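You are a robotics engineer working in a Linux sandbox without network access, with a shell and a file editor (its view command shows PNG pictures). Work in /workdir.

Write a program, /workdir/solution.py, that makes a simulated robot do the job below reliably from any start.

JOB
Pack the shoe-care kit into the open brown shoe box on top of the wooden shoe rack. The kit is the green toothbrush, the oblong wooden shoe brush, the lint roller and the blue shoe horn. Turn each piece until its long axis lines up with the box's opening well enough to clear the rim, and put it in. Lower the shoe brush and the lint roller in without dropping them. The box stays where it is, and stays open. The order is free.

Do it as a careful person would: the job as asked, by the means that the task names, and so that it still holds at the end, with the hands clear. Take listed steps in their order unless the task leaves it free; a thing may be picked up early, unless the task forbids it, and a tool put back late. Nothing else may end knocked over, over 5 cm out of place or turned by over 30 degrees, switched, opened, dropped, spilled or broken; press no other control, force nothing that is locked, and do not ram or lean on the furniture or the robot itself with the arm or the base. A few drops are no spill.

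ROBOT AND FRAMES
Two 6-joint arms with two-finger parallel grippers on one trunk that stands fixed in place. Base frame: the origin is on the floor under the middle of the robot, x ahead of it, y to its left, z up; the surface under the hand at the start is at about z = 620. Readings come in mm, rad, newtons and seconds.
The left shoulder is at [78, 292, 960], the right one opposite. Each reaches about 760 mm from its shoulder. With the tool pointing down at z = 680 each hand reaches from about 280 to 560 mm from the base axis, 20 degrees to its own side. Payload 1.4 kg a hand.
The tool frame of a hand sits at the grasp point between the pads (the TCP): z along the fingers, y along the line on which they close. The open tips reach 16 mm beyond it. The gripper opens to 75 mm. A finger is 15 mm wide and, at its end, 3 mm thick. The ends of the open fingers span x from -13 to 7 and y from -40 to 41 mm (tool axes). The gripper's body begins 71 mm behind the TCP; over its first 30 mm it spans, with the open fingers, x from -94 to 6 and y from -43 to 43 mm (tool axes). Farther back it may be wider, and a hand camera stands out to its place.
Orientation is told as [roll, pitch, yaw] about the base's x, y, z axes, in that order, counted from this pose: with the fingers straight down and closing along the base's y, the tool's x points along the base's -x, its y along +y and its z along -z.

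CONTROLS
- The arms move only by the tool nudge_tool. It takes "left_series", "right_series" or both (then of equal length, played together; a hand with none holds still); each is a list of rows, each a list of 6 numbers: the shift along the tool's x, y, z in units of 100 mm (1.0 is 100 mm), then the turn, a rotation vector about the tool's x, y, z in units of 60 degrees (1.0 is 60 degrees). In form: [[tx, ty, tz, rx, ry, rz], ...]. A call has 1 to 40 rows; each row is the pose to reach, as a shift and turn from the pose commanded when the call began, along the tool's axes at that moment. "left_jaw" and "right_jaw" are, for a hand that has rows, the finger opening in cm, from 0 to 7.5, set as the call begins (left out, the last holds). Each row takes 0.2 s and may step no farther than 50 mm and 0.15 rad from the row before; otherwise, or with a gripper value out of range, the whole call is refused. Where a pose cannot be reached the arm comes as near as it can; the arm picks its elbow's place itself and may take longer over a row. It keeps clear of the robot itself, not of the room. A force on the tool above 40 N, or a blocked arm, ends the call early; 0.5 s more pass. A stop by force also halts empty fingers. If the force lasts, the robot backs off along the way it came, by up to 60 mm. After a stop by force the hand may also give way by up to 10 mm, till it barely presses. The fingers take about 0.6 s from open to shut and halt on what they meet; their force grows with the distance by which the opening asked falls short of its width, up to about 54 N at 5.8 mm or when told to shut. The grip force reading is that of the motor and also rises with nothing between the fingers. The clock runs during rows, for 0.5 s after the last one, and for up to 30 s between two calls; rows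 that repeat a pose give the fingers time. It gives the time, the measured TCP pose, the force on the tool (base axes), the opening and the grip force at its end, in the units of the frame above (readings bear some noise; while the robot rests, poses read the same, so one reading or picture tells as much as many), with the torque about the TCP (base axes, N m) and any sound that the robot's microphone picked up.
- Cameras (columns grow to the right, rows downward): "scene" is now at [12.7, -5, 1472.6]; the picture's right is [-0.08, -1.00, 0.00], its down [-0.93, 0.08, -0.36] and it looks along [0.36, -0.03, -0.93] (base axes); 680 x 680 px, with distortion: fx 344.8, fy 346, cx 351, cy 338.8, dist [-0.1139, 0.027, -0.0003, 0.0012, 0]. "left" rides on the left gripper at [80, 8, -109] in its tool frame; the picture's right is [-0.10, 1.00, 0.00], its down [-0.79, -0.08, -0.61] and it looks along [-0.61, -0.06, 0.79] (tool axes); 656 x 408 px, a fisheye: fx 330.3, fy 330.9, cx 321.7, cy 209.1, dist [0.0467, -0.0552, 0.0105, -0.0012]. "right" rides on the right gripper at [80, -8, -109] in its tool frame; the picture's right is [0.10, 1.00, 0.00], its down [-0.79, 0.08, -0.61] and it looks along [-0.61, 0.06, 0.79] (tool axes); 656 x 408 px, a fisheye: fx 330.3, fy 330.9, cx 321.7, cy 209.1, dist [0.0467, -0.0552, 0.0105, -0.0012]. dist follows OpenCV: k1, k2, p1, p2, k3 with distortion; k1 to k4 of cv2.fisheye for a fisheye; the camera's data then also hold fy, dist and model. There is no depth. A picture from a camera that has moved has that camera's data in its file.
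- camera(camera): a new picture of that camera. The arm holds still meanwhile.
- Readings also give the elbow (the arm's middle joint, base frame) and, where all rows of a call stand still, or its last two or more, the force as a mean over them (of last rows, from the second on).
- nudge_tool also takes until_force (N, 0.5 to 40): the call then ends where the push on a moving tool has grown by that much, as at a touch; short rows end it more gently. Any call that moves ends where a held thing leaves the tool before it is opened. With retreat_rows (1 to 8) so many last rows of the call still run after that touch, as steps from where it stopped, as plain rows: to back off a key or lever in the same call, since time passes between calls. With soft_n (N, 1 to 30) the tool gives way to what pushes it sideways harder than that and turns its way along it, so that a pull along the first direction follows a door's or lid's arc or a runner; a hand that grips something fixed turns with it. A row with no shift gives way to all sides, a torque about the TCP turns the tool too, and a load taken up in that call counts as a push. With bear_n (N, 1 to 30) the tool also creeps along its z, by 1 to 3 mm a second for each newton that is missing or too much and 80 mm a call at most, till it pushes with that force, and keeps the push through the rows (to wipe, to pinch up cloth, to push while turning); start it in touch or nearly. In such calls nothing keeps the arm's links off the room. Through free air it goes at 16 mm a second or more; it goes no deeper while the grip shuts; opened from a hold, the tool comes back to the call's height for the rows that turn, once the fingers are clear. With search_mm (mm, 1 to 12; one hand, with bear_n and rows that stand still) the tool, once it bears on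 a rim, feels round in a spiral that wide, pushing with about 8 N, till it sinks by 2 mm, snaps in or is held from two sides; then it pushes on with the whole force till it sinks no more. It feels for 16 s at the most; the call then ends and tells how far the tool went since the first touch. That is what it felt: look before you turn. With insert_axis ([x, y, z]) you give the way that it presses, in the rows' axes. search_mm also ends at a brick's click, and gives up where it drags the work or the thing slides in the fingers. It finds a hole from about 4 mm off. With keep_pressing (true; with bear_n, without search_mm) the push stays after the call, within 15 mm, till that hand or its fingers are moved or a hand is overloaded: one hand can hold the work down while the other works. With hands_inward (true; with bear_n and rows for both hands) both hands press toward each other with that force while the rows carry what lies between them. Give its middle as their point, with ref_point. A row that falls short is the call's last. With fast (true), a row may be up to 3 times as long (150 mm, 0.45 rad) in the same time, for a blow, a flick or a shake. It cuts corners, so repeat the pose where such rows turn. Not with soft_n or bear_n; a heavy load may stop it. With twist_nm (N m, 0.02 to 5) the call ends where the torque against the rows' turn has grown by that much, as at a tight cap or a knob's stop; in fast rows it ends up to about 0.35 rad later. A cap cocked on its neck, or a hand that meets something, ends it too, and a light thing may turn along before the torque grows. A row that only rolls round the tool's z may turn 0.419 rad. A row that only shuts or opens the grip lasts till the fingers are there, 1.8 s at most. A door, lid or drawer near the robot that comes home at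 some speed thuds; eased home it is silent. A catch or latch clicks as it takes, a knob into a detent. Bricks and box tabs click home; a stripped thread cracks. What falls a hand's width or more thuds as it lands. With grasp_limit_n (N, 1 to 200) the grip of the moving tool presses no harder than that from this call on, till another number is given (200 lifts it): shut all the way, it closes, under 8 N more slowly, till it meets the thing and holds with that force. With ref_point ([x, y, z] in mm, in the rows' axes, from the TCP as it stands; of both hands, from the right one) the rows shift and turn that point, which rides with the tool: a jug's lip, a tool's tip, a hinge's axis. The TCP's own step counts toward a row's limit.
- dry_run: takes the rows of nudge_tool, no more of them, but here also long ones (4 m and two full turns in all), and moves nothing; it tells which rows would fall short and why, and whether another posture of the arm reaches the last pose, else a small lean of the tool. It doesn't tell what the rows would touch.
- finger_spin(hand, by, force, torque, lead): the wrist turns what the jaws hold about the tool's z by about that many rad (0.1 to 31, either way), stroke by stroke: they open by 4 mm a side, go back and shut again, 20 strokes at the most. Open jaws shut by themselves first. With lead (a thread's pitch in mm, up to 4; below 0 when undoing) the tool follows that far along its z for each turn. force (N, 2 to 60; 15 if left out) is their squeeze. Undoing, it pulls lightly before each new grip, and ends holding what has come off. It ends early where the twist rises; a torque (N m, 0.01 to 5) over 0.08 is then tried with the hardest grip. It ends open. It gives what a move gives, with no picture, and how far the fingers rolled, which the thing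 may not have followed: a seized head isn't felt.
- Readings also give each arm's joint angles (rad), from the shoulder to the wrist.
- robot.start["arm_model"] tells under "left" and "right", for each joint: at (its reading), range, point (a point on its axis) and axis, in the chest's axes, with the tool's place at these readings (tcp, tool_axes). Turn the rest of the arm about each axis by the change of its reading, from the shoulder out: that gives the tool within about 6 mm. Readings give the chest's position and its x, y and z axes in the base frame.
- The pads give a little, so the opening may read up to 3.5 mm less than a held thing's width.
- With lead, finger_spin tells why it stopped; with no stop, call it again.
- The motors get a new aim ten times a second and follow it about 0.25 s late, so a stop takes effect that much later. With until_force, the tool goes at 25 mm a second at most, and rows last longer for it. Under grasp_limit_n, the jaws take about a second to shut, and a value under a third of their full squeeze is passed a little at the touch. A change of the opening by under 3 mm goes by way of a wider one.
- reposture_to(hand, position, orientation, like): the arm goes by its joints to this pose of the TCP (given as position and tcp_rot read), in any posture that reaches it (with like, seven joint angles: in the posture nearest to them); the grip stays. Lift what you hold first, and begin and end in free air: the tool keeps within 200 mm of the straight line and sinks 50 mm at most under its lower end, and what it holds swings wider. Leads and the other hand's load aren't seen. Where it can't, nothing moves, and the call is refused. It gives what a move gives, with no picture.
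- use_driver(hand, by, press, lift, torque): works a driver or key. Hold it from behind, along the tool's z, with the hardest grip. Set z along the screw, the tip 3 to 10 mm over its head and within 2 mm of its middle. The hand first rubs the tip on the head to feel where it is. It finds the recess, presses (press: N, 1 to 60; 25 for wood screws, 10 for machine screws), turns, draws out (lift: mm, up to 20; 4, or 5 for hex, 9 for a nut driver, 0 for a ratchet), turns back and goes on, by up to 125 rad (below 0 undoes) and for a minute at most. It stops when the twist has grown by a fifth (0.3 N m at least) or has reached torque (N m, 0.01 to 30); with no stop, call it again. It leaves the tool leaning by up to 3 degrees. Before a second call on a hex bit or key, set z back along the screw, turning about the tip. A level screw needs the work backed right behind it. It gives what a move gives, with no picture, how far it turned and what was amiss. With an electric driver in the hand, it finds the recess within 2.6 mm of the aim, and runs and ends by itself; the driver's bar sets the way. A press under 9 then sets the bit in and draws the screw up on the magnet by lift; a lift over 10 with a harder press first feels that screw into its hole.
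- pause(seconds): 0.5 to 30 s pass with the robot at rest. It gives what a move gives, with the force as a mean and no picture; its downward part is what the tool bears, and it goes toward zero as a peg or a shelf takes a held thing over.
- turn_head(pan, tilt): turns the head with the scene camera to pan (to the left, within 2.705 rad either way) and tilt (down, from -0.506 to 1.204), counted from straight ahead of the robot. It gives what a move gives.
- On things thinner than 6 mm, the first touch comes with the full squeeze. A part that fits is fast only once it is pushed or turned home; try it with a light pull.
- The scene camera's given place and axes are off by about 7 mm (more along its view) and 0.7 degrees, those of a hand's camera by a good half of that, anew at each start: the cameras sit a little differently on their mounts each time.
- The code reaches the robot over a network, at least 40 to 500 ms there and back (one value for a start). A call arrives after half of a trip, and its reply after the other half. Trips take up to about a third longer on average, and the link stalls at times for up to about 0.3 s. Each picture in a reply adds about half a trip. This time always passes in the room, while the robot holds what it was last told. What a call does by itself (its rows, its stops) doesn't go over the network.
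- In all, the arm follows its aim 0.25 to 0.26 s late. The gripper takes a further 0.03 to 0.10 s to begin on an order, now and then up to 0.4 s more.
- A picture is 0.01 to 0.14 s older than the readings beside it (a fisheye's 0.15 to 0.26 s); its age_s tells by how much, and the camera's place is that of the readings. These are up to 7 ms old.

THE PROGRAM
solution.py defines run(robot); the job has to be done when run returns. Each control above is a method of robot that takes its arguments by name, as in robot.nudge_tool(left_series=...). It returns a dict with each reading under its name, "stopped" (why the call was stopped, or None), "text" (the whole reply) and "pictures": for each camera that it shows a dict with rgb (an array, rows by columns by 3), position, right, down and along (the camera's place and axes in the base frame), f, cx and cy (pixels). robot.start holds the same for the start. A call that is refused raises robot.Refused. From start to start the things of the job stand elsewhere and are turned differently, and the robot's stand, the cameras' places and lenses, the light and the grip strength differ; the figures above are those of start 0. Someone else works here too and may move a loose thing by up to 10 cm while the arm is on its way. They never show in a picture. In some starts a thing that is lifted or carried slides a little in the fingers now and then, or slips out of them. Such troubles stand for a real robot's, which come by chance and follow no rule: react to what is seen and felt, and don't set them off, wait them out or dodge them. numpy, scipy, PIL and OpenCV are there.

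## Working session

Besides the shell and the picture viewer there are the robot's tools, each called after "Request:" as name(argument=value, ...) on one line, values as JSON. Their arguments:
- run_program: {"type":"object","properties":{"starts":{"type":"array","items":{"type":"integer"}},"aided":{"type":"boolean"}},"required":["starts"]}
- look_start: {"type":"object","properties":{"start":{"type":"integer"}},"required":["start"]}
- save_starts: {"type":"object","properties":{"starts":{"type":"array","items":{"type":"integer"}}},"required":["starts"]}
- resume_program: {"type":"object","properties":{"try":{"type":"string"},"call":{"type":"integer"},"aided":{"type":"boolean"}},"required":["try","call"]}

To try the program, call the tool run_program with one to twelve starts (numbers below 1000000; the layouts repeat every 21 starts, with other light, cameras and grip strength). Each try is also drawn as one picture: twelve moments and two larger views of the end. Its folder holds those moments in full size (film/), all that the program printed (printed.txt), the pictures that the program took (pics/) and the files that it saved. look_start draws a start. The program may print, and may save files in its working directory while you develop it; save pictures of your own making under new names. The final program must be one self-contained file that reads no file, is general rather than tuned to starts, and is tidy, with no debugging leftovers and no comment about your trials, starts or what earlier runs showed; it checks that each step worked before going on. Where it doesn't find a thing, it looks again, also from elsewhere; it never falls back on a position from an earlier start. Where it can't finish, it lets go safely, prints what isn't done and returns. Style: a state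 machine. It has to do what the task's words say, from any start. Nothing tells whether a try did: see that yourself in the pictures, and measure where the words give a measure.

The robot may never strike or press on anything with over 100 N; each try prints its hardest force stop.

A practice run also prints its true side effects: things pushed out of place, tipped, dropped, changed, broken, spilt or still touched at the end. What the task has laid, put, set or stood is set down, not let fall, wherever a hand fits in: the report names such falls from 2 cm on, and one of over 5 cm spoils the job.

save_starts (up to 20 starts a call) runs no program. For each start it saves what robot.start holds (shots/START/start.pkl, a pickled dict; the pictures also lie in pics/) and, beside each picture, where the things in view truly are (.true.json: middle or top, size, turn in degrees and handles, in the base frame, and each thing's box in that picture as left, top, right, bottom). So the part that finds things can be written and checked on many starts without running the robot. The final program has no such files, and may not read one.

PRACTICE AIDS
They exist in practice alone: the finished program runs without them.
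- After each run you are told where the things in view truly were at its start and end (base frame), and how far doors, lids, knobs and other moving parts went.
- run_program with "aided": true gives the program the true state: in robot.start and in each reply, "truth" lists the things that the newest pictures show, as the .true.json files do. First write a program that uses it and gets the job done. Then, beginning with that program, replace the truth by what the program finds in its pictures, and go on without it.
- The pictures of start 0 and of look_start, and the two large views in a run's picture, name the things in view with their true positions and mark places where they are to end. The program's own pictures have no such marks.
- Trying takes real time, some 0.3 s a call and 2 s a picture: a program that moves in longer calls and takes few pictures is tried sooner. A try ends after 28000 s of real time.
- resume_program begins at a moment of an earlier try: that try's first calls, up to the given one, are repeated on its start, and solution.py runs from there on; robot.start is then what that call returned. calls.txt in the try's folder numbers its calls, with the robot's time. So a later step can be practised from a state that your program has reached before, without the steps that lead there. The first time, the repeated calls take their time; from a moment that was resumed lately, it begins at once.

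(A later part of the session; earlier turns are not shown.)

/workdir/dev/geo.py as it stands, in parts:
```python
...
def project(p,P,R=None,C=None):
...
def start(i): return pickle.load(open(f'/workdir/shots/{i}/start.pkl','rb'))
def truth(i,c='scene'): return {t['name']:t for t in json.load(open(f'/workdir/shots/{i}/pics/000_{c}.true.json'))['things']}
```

View /workdir/runs/003_start0/film.png

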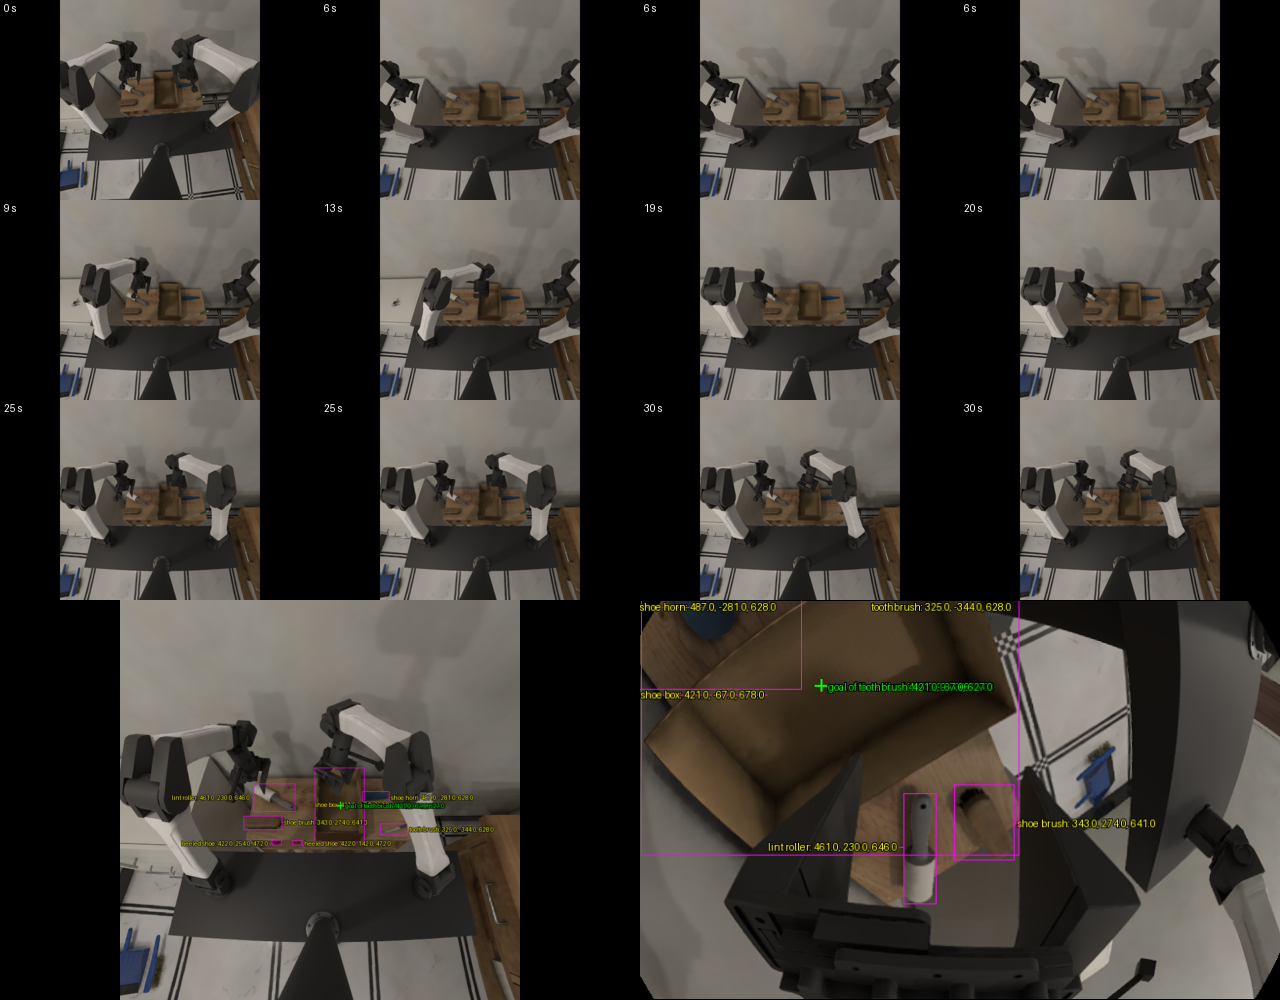

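```bash
cd /workdir/dev; python3 -c "
from geo import *
log=pickle.load(open('../runs/003_start0/log.pkl','rb'))
ims=[];sc=[]
def boxpts(t):
    c=np.array(t['centre']);s=np.array(t['size'])/2;R=Rot.from_euler('z',t['yaw'],degrees=True).as_matrix()
    P=np.array([[a,b,d] for d in(-1,1) for a,b in((-1,-1),(1,-1),(1,1),(-1,1))])*s
    return P@R.T+c
T=truth(0)
for tag,r in log:
    if tag!='cam': continue
    for c,p in r['pictures'].items():
        im=np.clip(p['rgb']*1.8,0,255).astype(np.uint8).copy()
        if c=='scene': sc.append(cv2.resize(im[130:400,130:530],None,fx=1.64,fy=1.64,interpolation=cv2.INTER_CUBIC)); continue
        P=boxpts(T['shoe box'])
        for a,b in [(4,5),(5,6),(6,7),(7,4),(0,1),(1,2),(2,3),(3,0)]:
            uv=project(p,np.linspace(P[a],P[b],20)); cv2.polylines(im,[uv.round().astype(np.int32)],False,(0,255,0),1)
        ims.append(im)
cv2.imwrite('/tmp/a.png',np.vstack([np.hstack(ims[:2]),np.hstack(ims[2:4]),np.hstack([sc[2],sc[3]])])[...,::-1])
"
```

```text
(no output)
```

View /tmp/a.png

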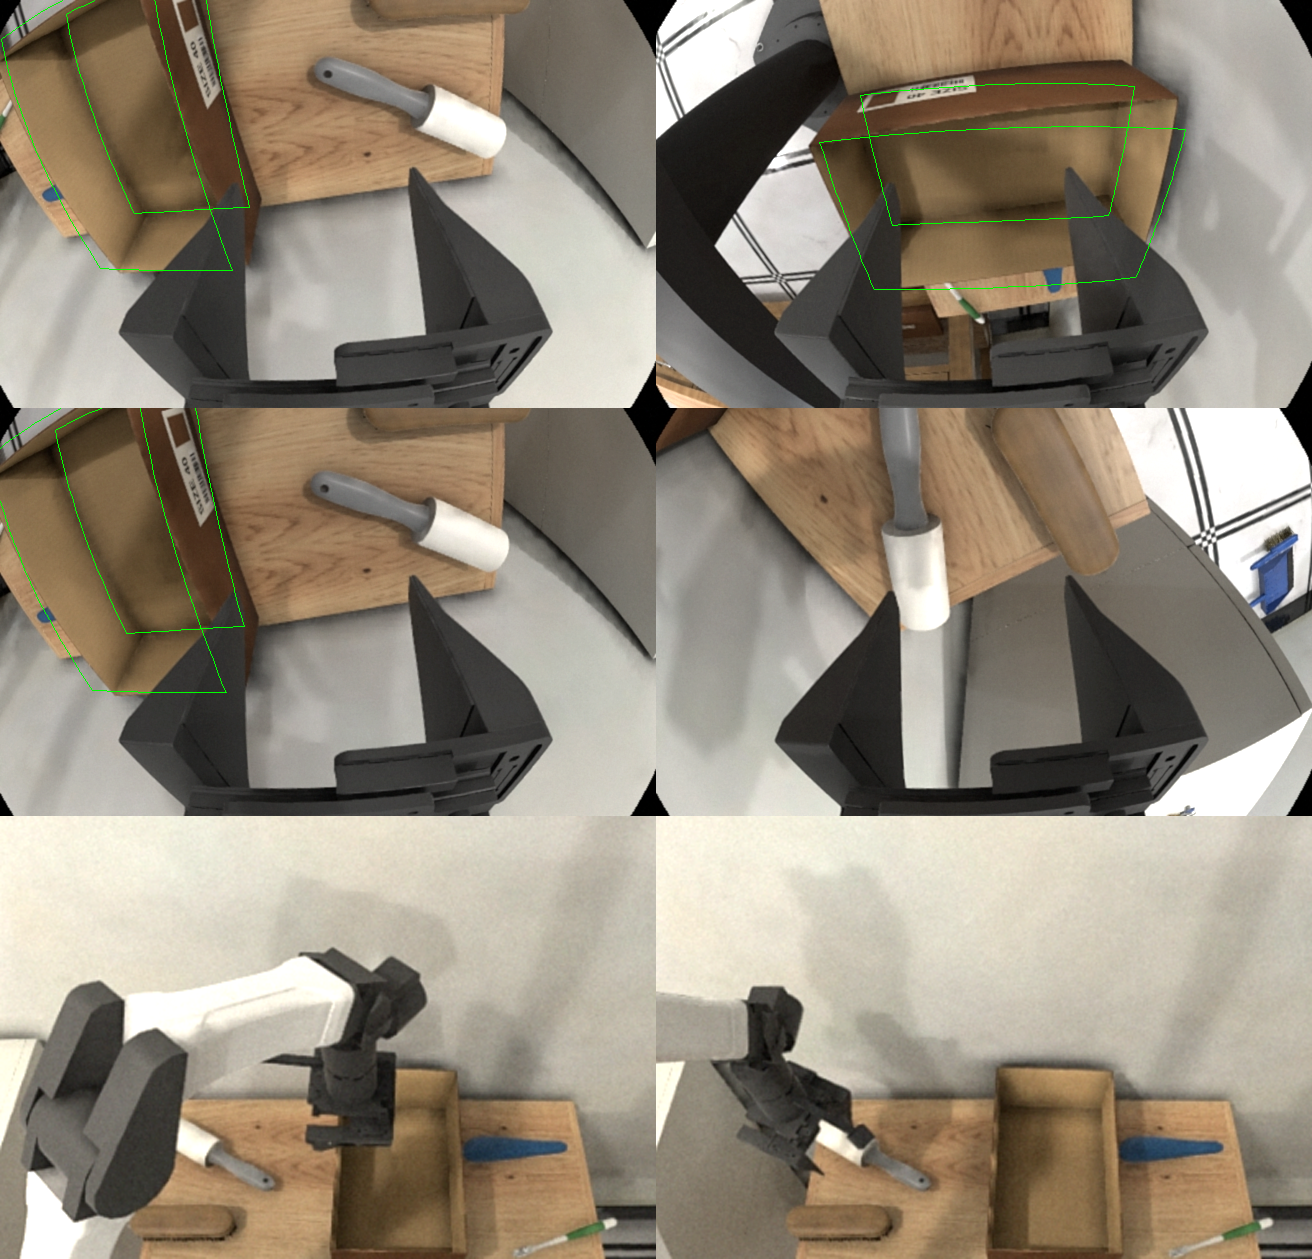

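```bash
cd /workdir/dev; cat > kin.py <<'EOF'
import numpy as np
from scipy.spatial.transform import Rotation as Rot
R0=np.diag([-1.,1.,-1.])
def rotv(w):
    a=np.linalg.norm(w)
    if a<1e-12: return np.eye(3)
    k=np.asarray(w)/a; K=np.array([[0,-k[2],k[1]],[k[2],0,-k[0]],[-k[1],k[0],0]])
    return np.eye(3)+np.sin(a)*K+(1-np.cos(a))*K@K
def rpy(r,p,y): return Rot.from_euler('xyz',[r,p,y]).as_matrix()@R0
def pose(r,h): return np.array(r[h+'_position'],float), rpy(*r[h+'_tcp_rot'])
J=[0,1,3,4,5,6]
class Kin:
    def __init__(s,start,h):
        m=start['arm_model'][h]; o=np.array(start['chest position'])
        s.at=np.array(m['at'])[J]; s.rng=np.array(m['range'])[J]; s.pt=np.array(m['point'])[J]+o
        s.ax=np.array(m['axis'])[J]; s.ax/=np.linalg.norm(s.ax,axis=1,keepdims=True)
        s.tcp=np.array(m['tcp'])+o; s.R=Rot.from_matrix(np.array(m['tool_axes']).T).as_matrix()
    def fk(s,q,full=False):
        R=np.eye(3);t=np.zeros(3);A=[];P=[]
        for i in range(6):
            A.append(R@s.ax[i]);P.append(R@s.pt[i]+t)
            Ri=rotv(s.ax[i]*(q[i]-s.at[i])); t=t+R@(s.pt[i]-Ri@s.pt[i]); R=R@Ri
        p=R@s.tcp+t
        return (p,R@s.R,np.array(A),np.array(P)) if full else (p,R@s.R)
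    def ik(s,p,R,q):
        q=np.array(q,float)
        for it in range(60):
            a,Ra,A,P=s.fk(q,True)
            e=np.r_[p-a,200*Rot.from_matrix(R@Ra.T).as_rotvec()]
            if np.linalg.norm(e)<.2: break
            Jm=np.r_[np.cross(A,a-P).T,200*A.T]
            dq=np.linalg.solve(Jm.T@Jm+100*np.eye(6),Jm.T@e)
            q=np.clip(q+dq*min(1,.4/np.abs(dq).max()),s.rng[:,0],s.rng[:,1])
        return q,np.linalg.norm(e)
EOF
python3 -c "
from geo import *; from kin import *
s=start(0); log=pickle.load(open('../runs/003_start0/log.pkl','rb'))
for h in ('left','right'):
  K=Kin(s,h)
  for tag,r in log:
    if tag=='go':
        q=np.array(r[h+'_joint angles'])[J]; p,R=K.fk(q); p2,R2=pose(r,h)
        print(h,(p-p2).round(1),Rot.from_matrix(R@R2.T).as_rotvec().round(3))
  if h=='right': break
K=Kin(s,'left')
for z in (640,720,800,860):
  for yaw in (0,-90,90):
    out=[]
    for y in (-100,-50,0,100,200,300,400):
        ok=[x for x in range(150,700,10) if K.ik(np.array([x,y,z]),rpy(0,0,np.radians(yaw)),K.at)[1]<1]
        out.append((y,min(ok),max(ok)) if ok else (y,))
    print(z,yaw,out)
" | awk 'NR>14'
```

```text
right [ 0.1 -0.2  0. ] [-0.001  0.001  0.   ]
right [-0.  -0.1 -0.1] [-0.001  0.001  0.   ]
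right [ 0.3 -0.3  0.3] [-0.002 -0.001  0.   ]
right [-0.1  0.  -0.1] [-0.001  0.001  0.001]
right [0.3 0.4 0.1] [ 0.    -0.001  0.001]
right [ 0.6 -0.  -0.1] [ 0.    -0.    -0.001]
640 0 [(-100, 150, 360), (-50, 150, 410), (0, 150, 450), (100, 150, 500), (200, 150, 530), (300, 150, 540), (400, 150, 530)]
640 -90 [(-100, 150, 350), (-50, 150, 410), (0, 150, 460), (100, 150, 530), (200, 150, 570), (300, 150, 590), (400, 170, 580)]
640 90 [(-100,), (-50,), (0,), (100, 360, 560), (200, 170, 580), (300, 150, 590), (400, 150, 570)]
720 0 [(-100, 150, 370), (-50, 150, 420), (0, 150, 460), (100, 150, 510), (200, 150, 540), (300, 150, 550), (400, 150, 540)]
720 -90 [(-100, 150, 360), (-50, 150, 420), (0, 150, 470), (100, 150, 530), (200, 150, 570), (300, 160, 590), (400, 170, 590)]
720 90 [(-100,), (-50,), (0,), (100, 360, 570), (200, 170, 590), (300, 160, 590), (400, 150, 570)]
800 0 [(-100, 150, 360), (-50, 150, 410), (0, 150, 450), (100, 150, 500), (200, 150, 530), (300, 150, 540), (400, 150, 530)]
800 -90 [(-100, 150, 350), (-50, 150, 410), (0, 150, 460), (100, 150, 530), (200, 150, 570), (300, 150, 580), (400, 170, 580)]
800 90 [(-100,), (-50,), (0,), (100, 360, 560), (200, 170, 580), (300, 150, 580), (400, 150, 570)]
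860 0 [(-100, 150, 340), (-50, 150, 390), (0, 150, 430), (100, 150, 490), (200, 150, 520), (300, 150, 530), (400, 150, 520)]
860 -90 [(-100, 150, 320), (-50, 150, 390), (0, 150, 440), (100, 150, 510), (200, 150, 550), (300, 150, 570), (400, 170, 570)]
860 90 [(-100,), (-50,), (0,), (100, 360, 550), (200, 170, 570), (300, 150, 570), (400, 150, 550)]
```

```bash
cd /workdir; cat > dev/explib.py <<'EOF'
import numpy as np, pickle, os, time
from scipy.spatial.transform import Rotation as Rot
R0=np.diag([-1.,1.,-1.])
def E(*a): return Rot.from_euler('xyz',a).as_matrix()@R0
def pose(r,h): return np.array(r[h+'_position'],float), E(*r[h+'_tcp_rot'])
class X:
    def __init__(s,robot):
        s.robot=robot; s.r=robot.start; s.log=[('start',robot.start)]
        s.cmd={h:pose(s.r,h) for h in('left','right')}
        s.T={t['name']:t for t in robot.start.get('truth',[])}
    def keep(s,tag,r):
        s.log.append((tag,r))
        if 'left_position' in r: s.r=r
        s.T.update({t['name']:t for t in r.get('truth',[])})
        return r
    def go(s,h,p,Rb,jaw=None,step=35,hold=1,quiet=False,**kw):
        p0,Ra=s.cmd[h]
        d=Ra.T@(np.array(p)-p0); w=Rot.from_matrix(Ra.T@Rb).as_rotvec()
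        n=int(max(1,np.ceil(np.linalg.norm(d)/step),np.ceil(np.linalg.norm(w)/.12)))
        rows=[list(d*k/n/100)+list(w*k/n/(np.pi/3)) for k in range(1,n+1)]
        rows+=[rows[-1]]*hold
        a={h+'_series':rows}
        if jaw is not None: a[h+'_jaw']=jaw
        r=s.keep('go',s.robot.nudge_tool(**a,**kw))
        s.cmd[h]=(np.array(p,float),Rb)
        pm,Rm=pose(r,h)
        if not quiet or r['stopped']: print('go',h,np.round(p),'err',(pm-p).round(1),np.degrees(Rot.from_matrix(Rm@Rb.T).as_rotvec()).round(1),'F',r[h+'_wrist_force'],'w',r[h+'_width'],r[h+'_finger_force'],r['stopped'],r['t'])
        return r
    def cam(s,c): return s.keep('cam',s.robot.camera(camera=c))
    def save(s): pickle.dump(s.log,open('log.pkl','wb'))
EOF
cat dev/explib.py > solution.py; cat >> solution.py <<'EOF'
def run(robot):
    x=X(robot)
    x.go('left',[280,430,960],E(0,0,0)); x.go('right',[280,-430,960],E(0,0,0))
    x.keep('head',robot.turn_head(pan=0,tilt=1.1)); x.cam('scene')
    for h,s in(('left',1),('right',-1)):
        for p,a in [((300,100,860),(0,0,0)),((300,60,900),(0,.2,0)),((360,200,860),(0,0,-.8)),((420,200,860),(0,0,-1.57)),((430,140,820),(0,0,-1.57)),((480,230,850),(0,0,-2.1)),
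                    ((420,200,860),(-.3,0,-1.57)),((420,200,860),(.3,0,-1.57)),((420,150,860),(0,-.3,-1.57)),((350,120,860),(0,.2,-.8)),((330,50,840),(0,0,-.3)),((380,20,840),(0,-.2,0)),((300,0,900),(0,0,0)),((300,100,860),(0,0,0))]:
            x.go(h,[p[0],s*p[1],p[2]],E(s*a[0],a[1],s*a[2]),hold=2); x.cam(h)
        x.go(h,[280,s*430,960],E(0,0,0))
    x.save()
EOF
```

```text
(no output)
```

Request:
run_program(starts=[0,2,4,16], aided=true)

```text
start 0: the program ran to its end; ended at 75 s after 62 calls; force stops 0; side effects: none; picture: runs/004_start0/film.png
truly, at the start (base frame, mm): shoe brush middle [343.0, 274.0, 641.0], turned -89.0 degrees; shoe box middle [421.0, -67.0, 678.0], turned 178.0 degrees; lint roller middle [461.0, 230.0, 646.0], turned 60.0 degrees; shoe horn middle [487.0, -281.0, 628.0], turned -176.0 degrees; toothbrush middle [325.0, -344.0, 628.0], turned 107.0 degrees
truly, at the end (base frame, mm): shoe brush middle [343.0, 274.0, 641.0], turned -89.0 degrees; shoe box middle [421.0, -67.0, 678.0], turned 178.0 degrees; lint roller middle [461.0, 230.0, 646.0], turned 60.0 degrees; shoe horn middle [487.0, -281.0, 628.0], turned -176.0 degrees; toothbrush middle [325.0, -344.0, 628.0], turned 107.0 degrees; bunch of keys middle [342.0, 690.0, 803.0], turned -60.0 degrees; right low cupboard door middle [181.0, 712.0, 640.0], turned to 0.0 degrees (shut 0.0, open 108.0)
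truly, parts that move: right low cupboard door turns from 0 (shut) to 108 (open) degrees: 0 at the start, 0 to 0 on the way, 0 at the end
.3] [0.2 0.7 0.1] F [-1.8, 0.7, -1.7] w 75.0 0.0 None 20.3
go left [420 200 860] err [0.9 3.5 2.4] [ 0.2 -0.3 -0.2] F [-5.0, 2.6, -1.3] w 75.0 0.0 None 22.7
go left [420 200 860] err [ 0.2  0.3 -2.4] [-0.3  0.8  0.2] F [3.3, -0.6, 0.0] w 75.0 0.1 None 24.9
go left [420 150 860] err [-2.   0.   0.3] [ 0.2 -0.3  0.3] F [-6.6, 1.0, -0.2] w 75.0 0.1 None 26.9
go left [350 120 860] err [1.  0.5 2.7] [-0.5 -0.2 -0. ] F [-4.3, 3.1, -0.8] w 75.0 0.0 None 29.7
go left [330  50 840] err [ 0.1  1.2 -3.9] [0.3 0.6 0.1] F [3.2, -3.2, -0.6] w 75.0 0.0 None 31.9
go left [380  20 840] err [-3.3  1.8  2.2] [-0.1  0.6 -0. ] F [-3.1, 3.7, -0.6] w 75.0 0.2 None 33.9
go left [300   0 900] err [ 1.7  1.6 -4.5] [0.7 0.2 0.2] F [1.1, 0.0, -2.1] w 75.0 0.2 None 35.7
go left [300 100 860] err [ 1.4  1.2 -3.3] [0.8 0.3 0.1] F [3.1, -2.0, -0.7] w 75.0 0.0 None 37.7
go left [280 430 960] err [-2.  -0.4 -1. ] [0.7 0.2 0.1] F [-2.7, -2.7, -0.9] w 75.0 0.1 None 40.7
go right [ 300 -100  860] err [-2.7  0.6  2.2] [0.3 0.4 0.1] F [-2.6, -3.3, 0.1] w 75.0 0.1 None 43.7
go right [300 -60 900] err [ 1.5 -2.6  4.4] [ 0.  -0.5  0.3] F [-3.8, -3.1, -0.3] w 75.0 0.0 None 45.5
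go right [ 360 -200  860] err [-0.1  2.9 -2.1] [-0.3  0.6  0.2] F [3.0, 2.1, -0.2] w 75.0 0.1 None 48.1
go right [ 420 -200  860] err [-1.2  2.5  1.6] [ 0.2 -0.2 -0.2] F [-6.3, -1.4, -0.5] w 75.0 0.1 None 50.7
go right [ 430 -140  820] err [-0.7 -0.6  4.2] [0.1 0.3 0.1] F [-3.0, -2.8, 1.0] w 75.0 0.0 None 52.5
go right [ 480 -230  850] err [-3.8  1.5 -7.6] [-0.4  1.2  0. ] F [-0.3, 1.1, -2.4] w 75.0 0.1 None 54.7
go right [ 420 -200  860] err [ 2.2 -1.6  1.2] [-0.3 -0.7  0.3] F [-2.6, -1.6, -0.8] w 75.0 0.2 None 57.1
go right [ 420 -200  860] err [ 0.8  0.6 -2. ] [-0.   0.6  0.2] F [4.1, 1.3, 0.4] w 75.0 0.1 None 59.4
go right [ 420 -150  860] err [-0.8  0.5  1.1] [-0.2 -0.2  0. ] F [-4.1, -1.1, 0.6] w 75.0 0.1 None 61.4
go right [ 350 -120  860] err [ 1.1 -0.3  1.1] [ 0.7 -0.4  0.1] F [-2.9, -2.4, 0.0] w 75.0 0.1 None 64.2
go right [330 -50 840] err [ 0.5 -2.5 -3. ] [-0.5  0.6  0.1] F [3.6, 2.7, -0.7] w 75.0 0.1 None 66.4
go right [380 -20 840] err [-0.9 -2.   2.1] [0.2 0.3 0.4] F [-3.4, -2.7, 0.2] w 75.0 0.1 None 68.4
go right [300   0 900] err [ 3.5 -2.6 -7. ] [-0.8  0.3  0.2] F [0.2, -0.5, -1.5] w 75.0 0.1 None 70.2
go right [ 300 -100  860] err [ 1.9 -0.7 -4.3] [-0.7  0.1  0. ] F [3.1, 3.2, 0.6] w 75.0 0.1 None 72.2
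go right [ 280 -430  960] err [-1.2 -0.6 -0.4] [-0.7 -0.1 -0. ] F [-2.6, 2.3, -2.5] w 75.0 0.0 None 75.2

start 2: the program ran to its end; ended at 97 s after 62 calls; force stops 0; side effects: none; picture: runs/004_start2/film.png
truly, at the start (base frame, mm): shoe brush middle [341.0, 338.0, 641.0], turned -7.0 degrees; shoe box middle [430.0, 20.0, 678.0], turned -90.0 degrees; lint roller middle [463.0, 305.0, 646.0], turned -90.0 degrees; shoe horn middle [310.0, -281.0, 628.0], turned 18.0 degrees; toothbrush middle [517.0, -310.0, 628.0], turned 37.0 degrees
truly, at the end (base frame, mm): shoe brush middle [341.0, 338.0, 641.0], turned -7.0 degrees; shoe box middle [430.0, 20.0, 678.0], turned -90.0 degrees; lint roller middle [463.0, 305.0, 646.0], turned -90.0 degrees; shoe horn middle [310.0, -281.0, 628.0], turned 18.0 degrees; toothbrush middle [517.0, -310.0, 628.0], turned 37.0 degrees; bunch of keys middle [342.0, 740.0, 803.0], turned -60.0 degrees
4] F [-0.3, -0.5, -2.4] w 74.9 0.0 None 25.4
go left [420 200 860] err [1.6 1.6 2.7] [ 0.1 -0.6 -0.2] F [-4.5, 1.8, -0.2] w 74.9 0.1 None 28.5
go left [420 200 860] err [ 0.3  0.  -2.3] [-0.2  0.5 -0.2] F [4.1, -0.8, -0.2] w 74.9 0.1 None 31.4
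go left [420 150 860] err [-0.6  0.1  2.6] [ 0.5 -0.3  0.3] F [-3.9, 1.0, -0.2] w 74.9 0.0 None 34.1
go left [350 120 860] err [0.1 0.1 2.5] [-0.5 -0.3  0.1] F [-2.4, 2.5, -0.3] w 74.9 0.1 None 37.6
go left [330  50 840] err [ 0.5  1.7 -3.5] [ 0.5  0.5 -0.1] F [3.7, -2.7, -1.1] w 74.9 0.0 None 40.5
go left [380  20 840] err [-1.   1.8  2.6] [-0.2  0.2 -0.3] F [-1.2, 2.8, 1.0] w 74.9 0.0 None 43.2
go left [300   0 900] err [-0.4  4.1 -6.1] [ 0.8  0.3 -0.1] F [0.3, 0.8, -1.5] w 74.9 0.1 None 45.8
go left [300 100 860] err [ 0.4 -0.1 -2.2] [0.7 0.2 0.4] F [3.4, -3.4, -0.3] w 74.9 0.0 None 48.5
go left [280 430 960] err [-2.3 -0.6  0.6] [0.6 0.1 0.5] F [-2.8, -1.9, -1.7] w 74.9 0.0 None 52.2
go right [ 300 -100  860] err [-2.8 -0.5  1.3] [0.1 0.4 0.2] F [-3.6, -2.5, -0.9] w 74.9 0.0 None 55.5
go right [300 -60 900] err [ 0.8 -1.5  1.3] [-0.1 -0.7  0. ] F [-3.3, -3.0, -1.4] w 74.9 0.1 None 57.8
go right [ 360 -200  860] err [-0.6  1.8 -2. ] [-0.1  0.6 -0.2] F [3.6, 2.4, -0.7] w 74.9 0.1 None 61.0
go right [ 420 -200  860] err [-0.5  0.4  2.1] [-0.  -0.3 -0.1] F [-4.6, -0.9, -0.8] w 74.9 0.0 None 64.4
go right [ 430 -140  820] err [-1.9 -2.4  3.1] [-0.1  0.2  0.2] F [-3.6, -2.7, 0.9] w 74.9 0.1 None 66.8
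go right [ 480 -230  850] err [-3.9  0.2 -8.7] [-0.5  1.1 -0.2] F [0.0, 1.2, -2.2] w 74.9 0.0 None 69.7
go right [ 420 -200  860] err [ 1.3 -1.8  3. ] [-0.1 -0.6  0.2] F [-5.4, -3.2, -0.2] w 74.9 0.1 None 72.8
go right [ 420 -200  860] err [ 0.3 -0.2 -3. ] [-0.1  0.8 -0.1] F [2.4, 0.6, -0.2] w 74.9 0.1 None 75.7
go right [ 420 -150  860] err [-0.2  0.9  2.6] [-0.2 -0.6  0.2] F [-4.0, -1.2, 0.4] w 74.9 0.1 None 78.4
go right [ 350 -120  860] err [ 0.3 -0.3  2.1] [ 0.5 -0.5  0.1] F [-3.6, -3.0, -0.4] w 74.9 0.1 None 82.0
go right [330 -50 840] err [ 0.7 -1.6 -3.6] [-0.5  0.7  0.1] F [2.5, 0.7, -0.3] w 74.9 0.0 None 84.8
go right [380 -20 840] err [-1.2 -1.7  2.7] [-0.   0.4  0.2] F [-3.1, -2.4, 0.7] w 74.9 0.1 None 87.6
go right [300   0 900] err [ 0.7 -1.6 -7. ] [-0.9  0.4  0.2] F [1.4, 1.6, -1.2] w 74.9 0.1 None 90.1
go right [ 300 -100  860] err [ 0.7  0.2 -2.3] [-0.8  0.4 -0.1] F [4.0, 3.3, -0.6] w 74.9 0.1 None 92.7
go right [ 280 -430  960] err [-0.7  0.4 -0.2] [-0.8  0.1 -0.2] F [-1.9, 0.7, -1.1] w 74.9 0.1 None 96.4

start 4: the program ran to its end; ended at 85 s after 62 calls; force stops 0; side effects: none; picture: runs/004_start4/film.png
truly, at the start (base frame, mm): shoe brush middle [336.0, 311.0, 641.0], turned -61.0 degrees; shoe box middle [415.0, 28.0, 678.0], turned 166.0 degrees; lint roller middle [516.0, 322.0, 646.0], turned -129.0 degrees; shoe horn middle [339.0, -212.0, 628.0], turned -6.0 degrees; toothbrush middle [483.0, -222.0, 628.0], turned 14.0 degrees
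truly, at the end (base frame, mm): shoe brush middle [336.0, 311.0, 641.0], turned -61.0 degrees; shoe box middle [415.0, 28.0, 678.0], turned 166.0 degrees; lint roller middle [516.0, 322.0, 646.0], turned -129.0 degrees; shoe horn middle [339.0, -212.0, 628.0], turned -6.0 degrees; toothbrush middle [483.0, -222.0, 628.0], turned 14.0 degrees; bunch of keys middle [342.0, 740.0, 803.0], turned -60.0 degrees
3] F [-0.5, 0.1, -2.4] w 74.9 0.1 None 23.0
go left [420 200 860] err [0.5 0.8 3.5] [-0.1 -0.7 -0.3] F [-3.3, 2.1, 0.1] w 74.9 0.0 None 25.8
go left [420 200 860] err [ 0.8 -0.5 -3. ] [ 0.1  0.7 -0.2] F [3.7, -1.8, -0.8] w 74.9 0.0 None 28.3
go left [420 150 860] err [-1.9  0.   1.1] [ 0.2 -0.4  0.3] F [-4.3, 1.3, -0.2] w 74.9 0.1 None 30.6
go left [350 120 860] err [0.1 0.3 0.9] [-0.4 -0.4 -0.1] F [-2.8, 2.2, -0.9] w 74.9 0.0 None 33.7
go left [330  50 840] err [ 0.5  1.3 -3.6] [ 0.7  0.6 -0.3] F [3.3, -2.1, -0.9] w 74.9 0.0 None 36.2
go left [380  20 840] err [-1.1  2.5  1.9] [-0.2  0.3 -0.1] F [-3.0, 4.0, 0.4] w 74.9 0.0 None 38.5
go left [300   0 900] err [ 0.6  3.6 -4.7] [ 0.6  0.2 -0.2] F [0.7, 0.0, -2.0] w 74.9 0.0 None 40.6
go left [300 100 860] err [ 1.7  0.8 -2.1] [0.4 0.  0.2] F [3.2, -2.1, 0.1] w 74.9 0.0 None 42.9
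go left [280 430 960] err [-0.5 -0.6  1. ] [ 0.3 -0.1  0.2] F [-3.9, -1.3, -1.5] w 74.9 0.1 None 46.3
go right [ 300 -100  860] err [-2.2 -2.3  0.6] [ 0.5  0.2 -0.1] F [-4.2, -3.6, 0.6] w 74.9 0.1 None 49.4
go right [300 -60 900] err [ 2.2 -3.8  1.4] [ 0.1 -0.6 -0. ] F [-4.5, -3.2, -1.0] w 74.9 0.2 None 51.3
go right [ 360 -200  860] err [ 0.4  1.7 -2.5] [-0.1  0.8  0.2] F [3.4, 1.3, -0.2] w 74.9 0.1 None 54.3
go right [ 420 -200  860] err [-1.4 -0.3  2.3] [ 0.2 -0.2  0.1] F [-4.5, -2.8, -0.7] w 74.9 0.0 None 57.2
go right [ 430 -140  820] err [-0.4 -2.6  3.3] [0.3 0.1 0.1] F [-4.0, -2.2, 0.4] w 74.9 0.1 None 59.3
go right [ 480 -230  850] err [-3.8 -0.4 -6.9] [-0.3  1.  -0.1] F [-1.3, -1.5, -2.3] w 74.9 0.0 None 61.8
go right [ 420 -200  860] err [ 0.5 -1.6  3.1] [ 0.1 -0.5  0.1] F [-5.9, -2.2, 0.1] w 74.9 0.0 None 64.5
go right [ 420 -200  860] err [-0.2 -1.1 -2.6] [-0.4  0.8  0.1] F [2.9, 1.3, -1.2] w 74.9 0.1 None 67.1
go right [ 420 -150  860] err [-0.5  0.7  2.1] [-0.2 -0.5  0. ] F [-2.6, -0.1, -0.8] w 74.9 0.1 None 69.4
go right [ 350 -120  860] err [ 0.1 -0.3  1.5] [ 0.5 -0.1 -0.2] F [-3.5, -4.2, 0.6] w 74.9 0.1 None 72.5
go right [330 -50 840] err [ 1.2 -3.1 -4.5] [-0.7  0.5  0. ] F [3.3, 2.8, -0.6] w 74.9 0.0 None 75.0
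go right [380 -20 840] err [-1.1 -2.5  2.8] [ 0.3  0.2 -0.2] F [-3.8, -3.2, 0.4] w 74.9 0.1 None 77.3
go right [300   0 900] err [ 0.6 -2.8 -5.7] [-0.6  0.4  0. ] F [1.7, 0.7, -1.2] w 74.9 0.1 None 79.4
go right [ 300 -100  860] err [ 0.2 -0.1 -4. ] [-0.7  0.4 -0.1] F [3.1, 2.8, -1.5] w 74.9 0.0 None 81.7
go right [ 280 -430  960] err [-1.8 -0.6 -1.1] [-0.5  0.   0. ] F [-3.3, 2.3, -1.1] w 74.9 0.0 None 85.1

start 16: the program ran to its end; ended at 99 s after 62 calls; force stops 0; side effects: none; picture: runs/004_start16/film.png
truly, at the start (base frame, mm): shoe brush middle [410.0, 308.0, 641.0], turned -90.0 degrees; shoe box middle [430.0, 69.0, 678.0], turned -90.0 degrees; lint roller middle [524.0, 359.0, 646.0], turned -115.0 degrees; shoe horn middle [389.0, -196.0, 628.0], turned 159.0 degrees; toothbrush middle [523.0, -238.0, 628.0], turned -118.0 degrees
truly, at the end (base frame, mm): shoe brush middle [410.0, 308.0, 641.0], turned -90.0 degrees; shoe box middle [430.0, 69.0, 678.0], turned -90.0 degrees; lint roller middle [524.0, 359.0, 646.0], turned -115.0 degrees; shoe horn middle [389.0, -196.0, 628.0], turned 159.0 degrees; toothbrush middle [523.0, -238.0, 628.0], turned -118.0 degrees; bunch of keys middle [342.0, 790.0, 803.0], turned -60.0 degrees
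3 0.1] F [0.8, -0.9, -1.8] w 75.0 0.2 None 26.1
go left [420 200 860] err [0.3 3.  1.8] [ 0.3 -0.3 -0.1] F [-4.1, 1.4, -0.6] w 75.0 0.0 None 29.3
go left [420 200 860] err [-0.2  0.3 -2.4] [0.2 0.6 0.1] F [5.3, -3.1, 0.5] w 75.0 0.1 None 32.3
go left [420 150 860] err [-1.1  0.   1.1] [ 0.4 -0.2 -0. ] F [-3.5, 1.2, 0.1] w 75.0 0.1 None 35.1
go left [350 120 860] err [-0.1  1.   1.7] [-0.2 -0.1 -0. ] F [-2.8, 3.8, -0.9] w 75.0 0.1 None 38.7
go left [330  50 840] err [ 0.1  2.2 -4. ] [0.5 0.7 0.1] F [4.0, -2.7, -0.7] w 75.0 0.1 None 41.7
go left [380  20 840] err [-1.2  2.2  1.9] [ 0.   0.5 -0.2] F [-4.1, 4.1, -0.3] w 75.0 0.0 None 44.5
go left [300   0 900] err [ 0.2  3.7 -4.6] [ 0.9  0.5 -0.4] F [-0.6, 1.7, -1.2] w 75.0 0.1 None 47.1
go left [300 100 860] err [-0.3  0.1 -2.1] [ 0.8  0.4 -0.1] F [0.9, -0.8, -0.6] w 75.0 0.0 None 49.9
go left [280 430 960] err [-2.2 -0.1  0.6] [ 0.7  0.3 -0. ] F [-2.6, -1.9, -1.8] w 75.0 0.1 None 53.6
go right [ 300 -100  860] err [-4.5 -0.5  0.1] [0.5 0.5 0.1] F [-4.4, -2.9, 0.7] w 75.0 0.0 None 57.0
go right [300 -60 900] err [ 0.2 -2.2  1.3] [-0.1 -0.3  0.3] F [-3.6, -3.1, -0.3] w 75.0 0.0 None 59.4
go right [ 360 -200  860] err [-0.7  2.  -1.9] [-0.2  0.7 -0.2] F [5.3, 2.7, -0.7] w 75.0 0.0 None 62.8
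go right [ 420 -200  860] err [-0.6  0.7  2. ] [ 0.2 -0.3  0.1] F [-3.4, -1.5, -0.2] w 75.0 0.0 None 66.2
go right [ 430 -140  820] err [-1.4 -2.4  3.2] [0.1 0.1 0.2] F [-4.9, -3.0, 0.4] w 75.0 0.1 None 68.8
go right [ 480 -230  850] err [-2.3 -0.5 -8.6] [-0.3  0.9  0.1] F [-0.1, 0.2, -2.2] w 75.0 0.0 None 71.7
go right [ 420 -200  860] err [ 0.9 -1.2  2.1] [-0.  -0.7  0.1] F [-5.4, -2.3, -0.6] w 75.0 0.1 None 74.9
go right [ 420 -200  860] err [ 0.3  0.1 -3.7] [0.  0.7 0.1] F [4.0, 1.6, -1.0] w 75.0 0.0 None 77.9
go right [ 420 -150  860] err [-0.5  1.2  1.9] [ 0.  -0.5  0.2] F [-4.7, -1.5, -0.8] w 75.0 0.1 None 80.7
go right [ 350 -120  860] err [1.7 0.4 1.9] [ 0.6 -0.3  0.1] F [-3.8, -3.0, -0.2] w 75.0 0.2 None 84.3
go right [330 -50 840] err [ 0.3 -1.3 -3.7] [-0.4  0.6  0.1] F [2.7, 1.8, -0.4] w 75.0 0.1 None 87.3
go right [380 -20 840] err [ 0.1 -0.2  2.4] [ 0.3 -0.1  0.2] F [-0.3, -0.9, -0.2] w 75.0 0.0 None 90.1
go right [300   0 900] err [ 0.5 -2.7 -7.3] [-0.8  0.2  0.2] F [0.3, -0.9, -1.8] w 75.0 0.1 None 92.7
go right [ 300 -100  860] err [ 1.7 -0.5 -2.7] [-0.6  0.   0. ] F [2.7, 2.7, -0.8] w 75.0 0.1 None 95.5
go right [ 280 -430  960] err [-0.8 -1.5 -1. ] [-0.5  0.  -0.2] F [-5.0, 1.8, -1.2] w 75.0 0.1 None 99.2
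```

```bash
cd /workdir/dev; python3 -c "
from geo import *
ims=[]
for st,k in ((2,4),(16,16),(4,12),(4,20)):
    log=pickle.load(open(f'../runs/004_start{st}/log.pkl','rb'))
    P=[list(r['pictures'].values())[0] for tag,r in log if tag=='cam']
    im=P[k]['rgb']; print(im.mean())
    ims.append(cv2.resize(np.clip(im*(110/im.mean()),0,255).astype(np.uint8),None,fx=1.4,fy=1.4,interpolation=cv2.INTER_CUBIC))
cv2.imwrite('/tmp/a.png',np.vstack([np.hstack(ims[:2]),np.hstack(ims[2:4])])[...,::-1])
"
```

```text
64.3237236967958
55.883463853020885
55.9518198031245
55.76611693966204
```

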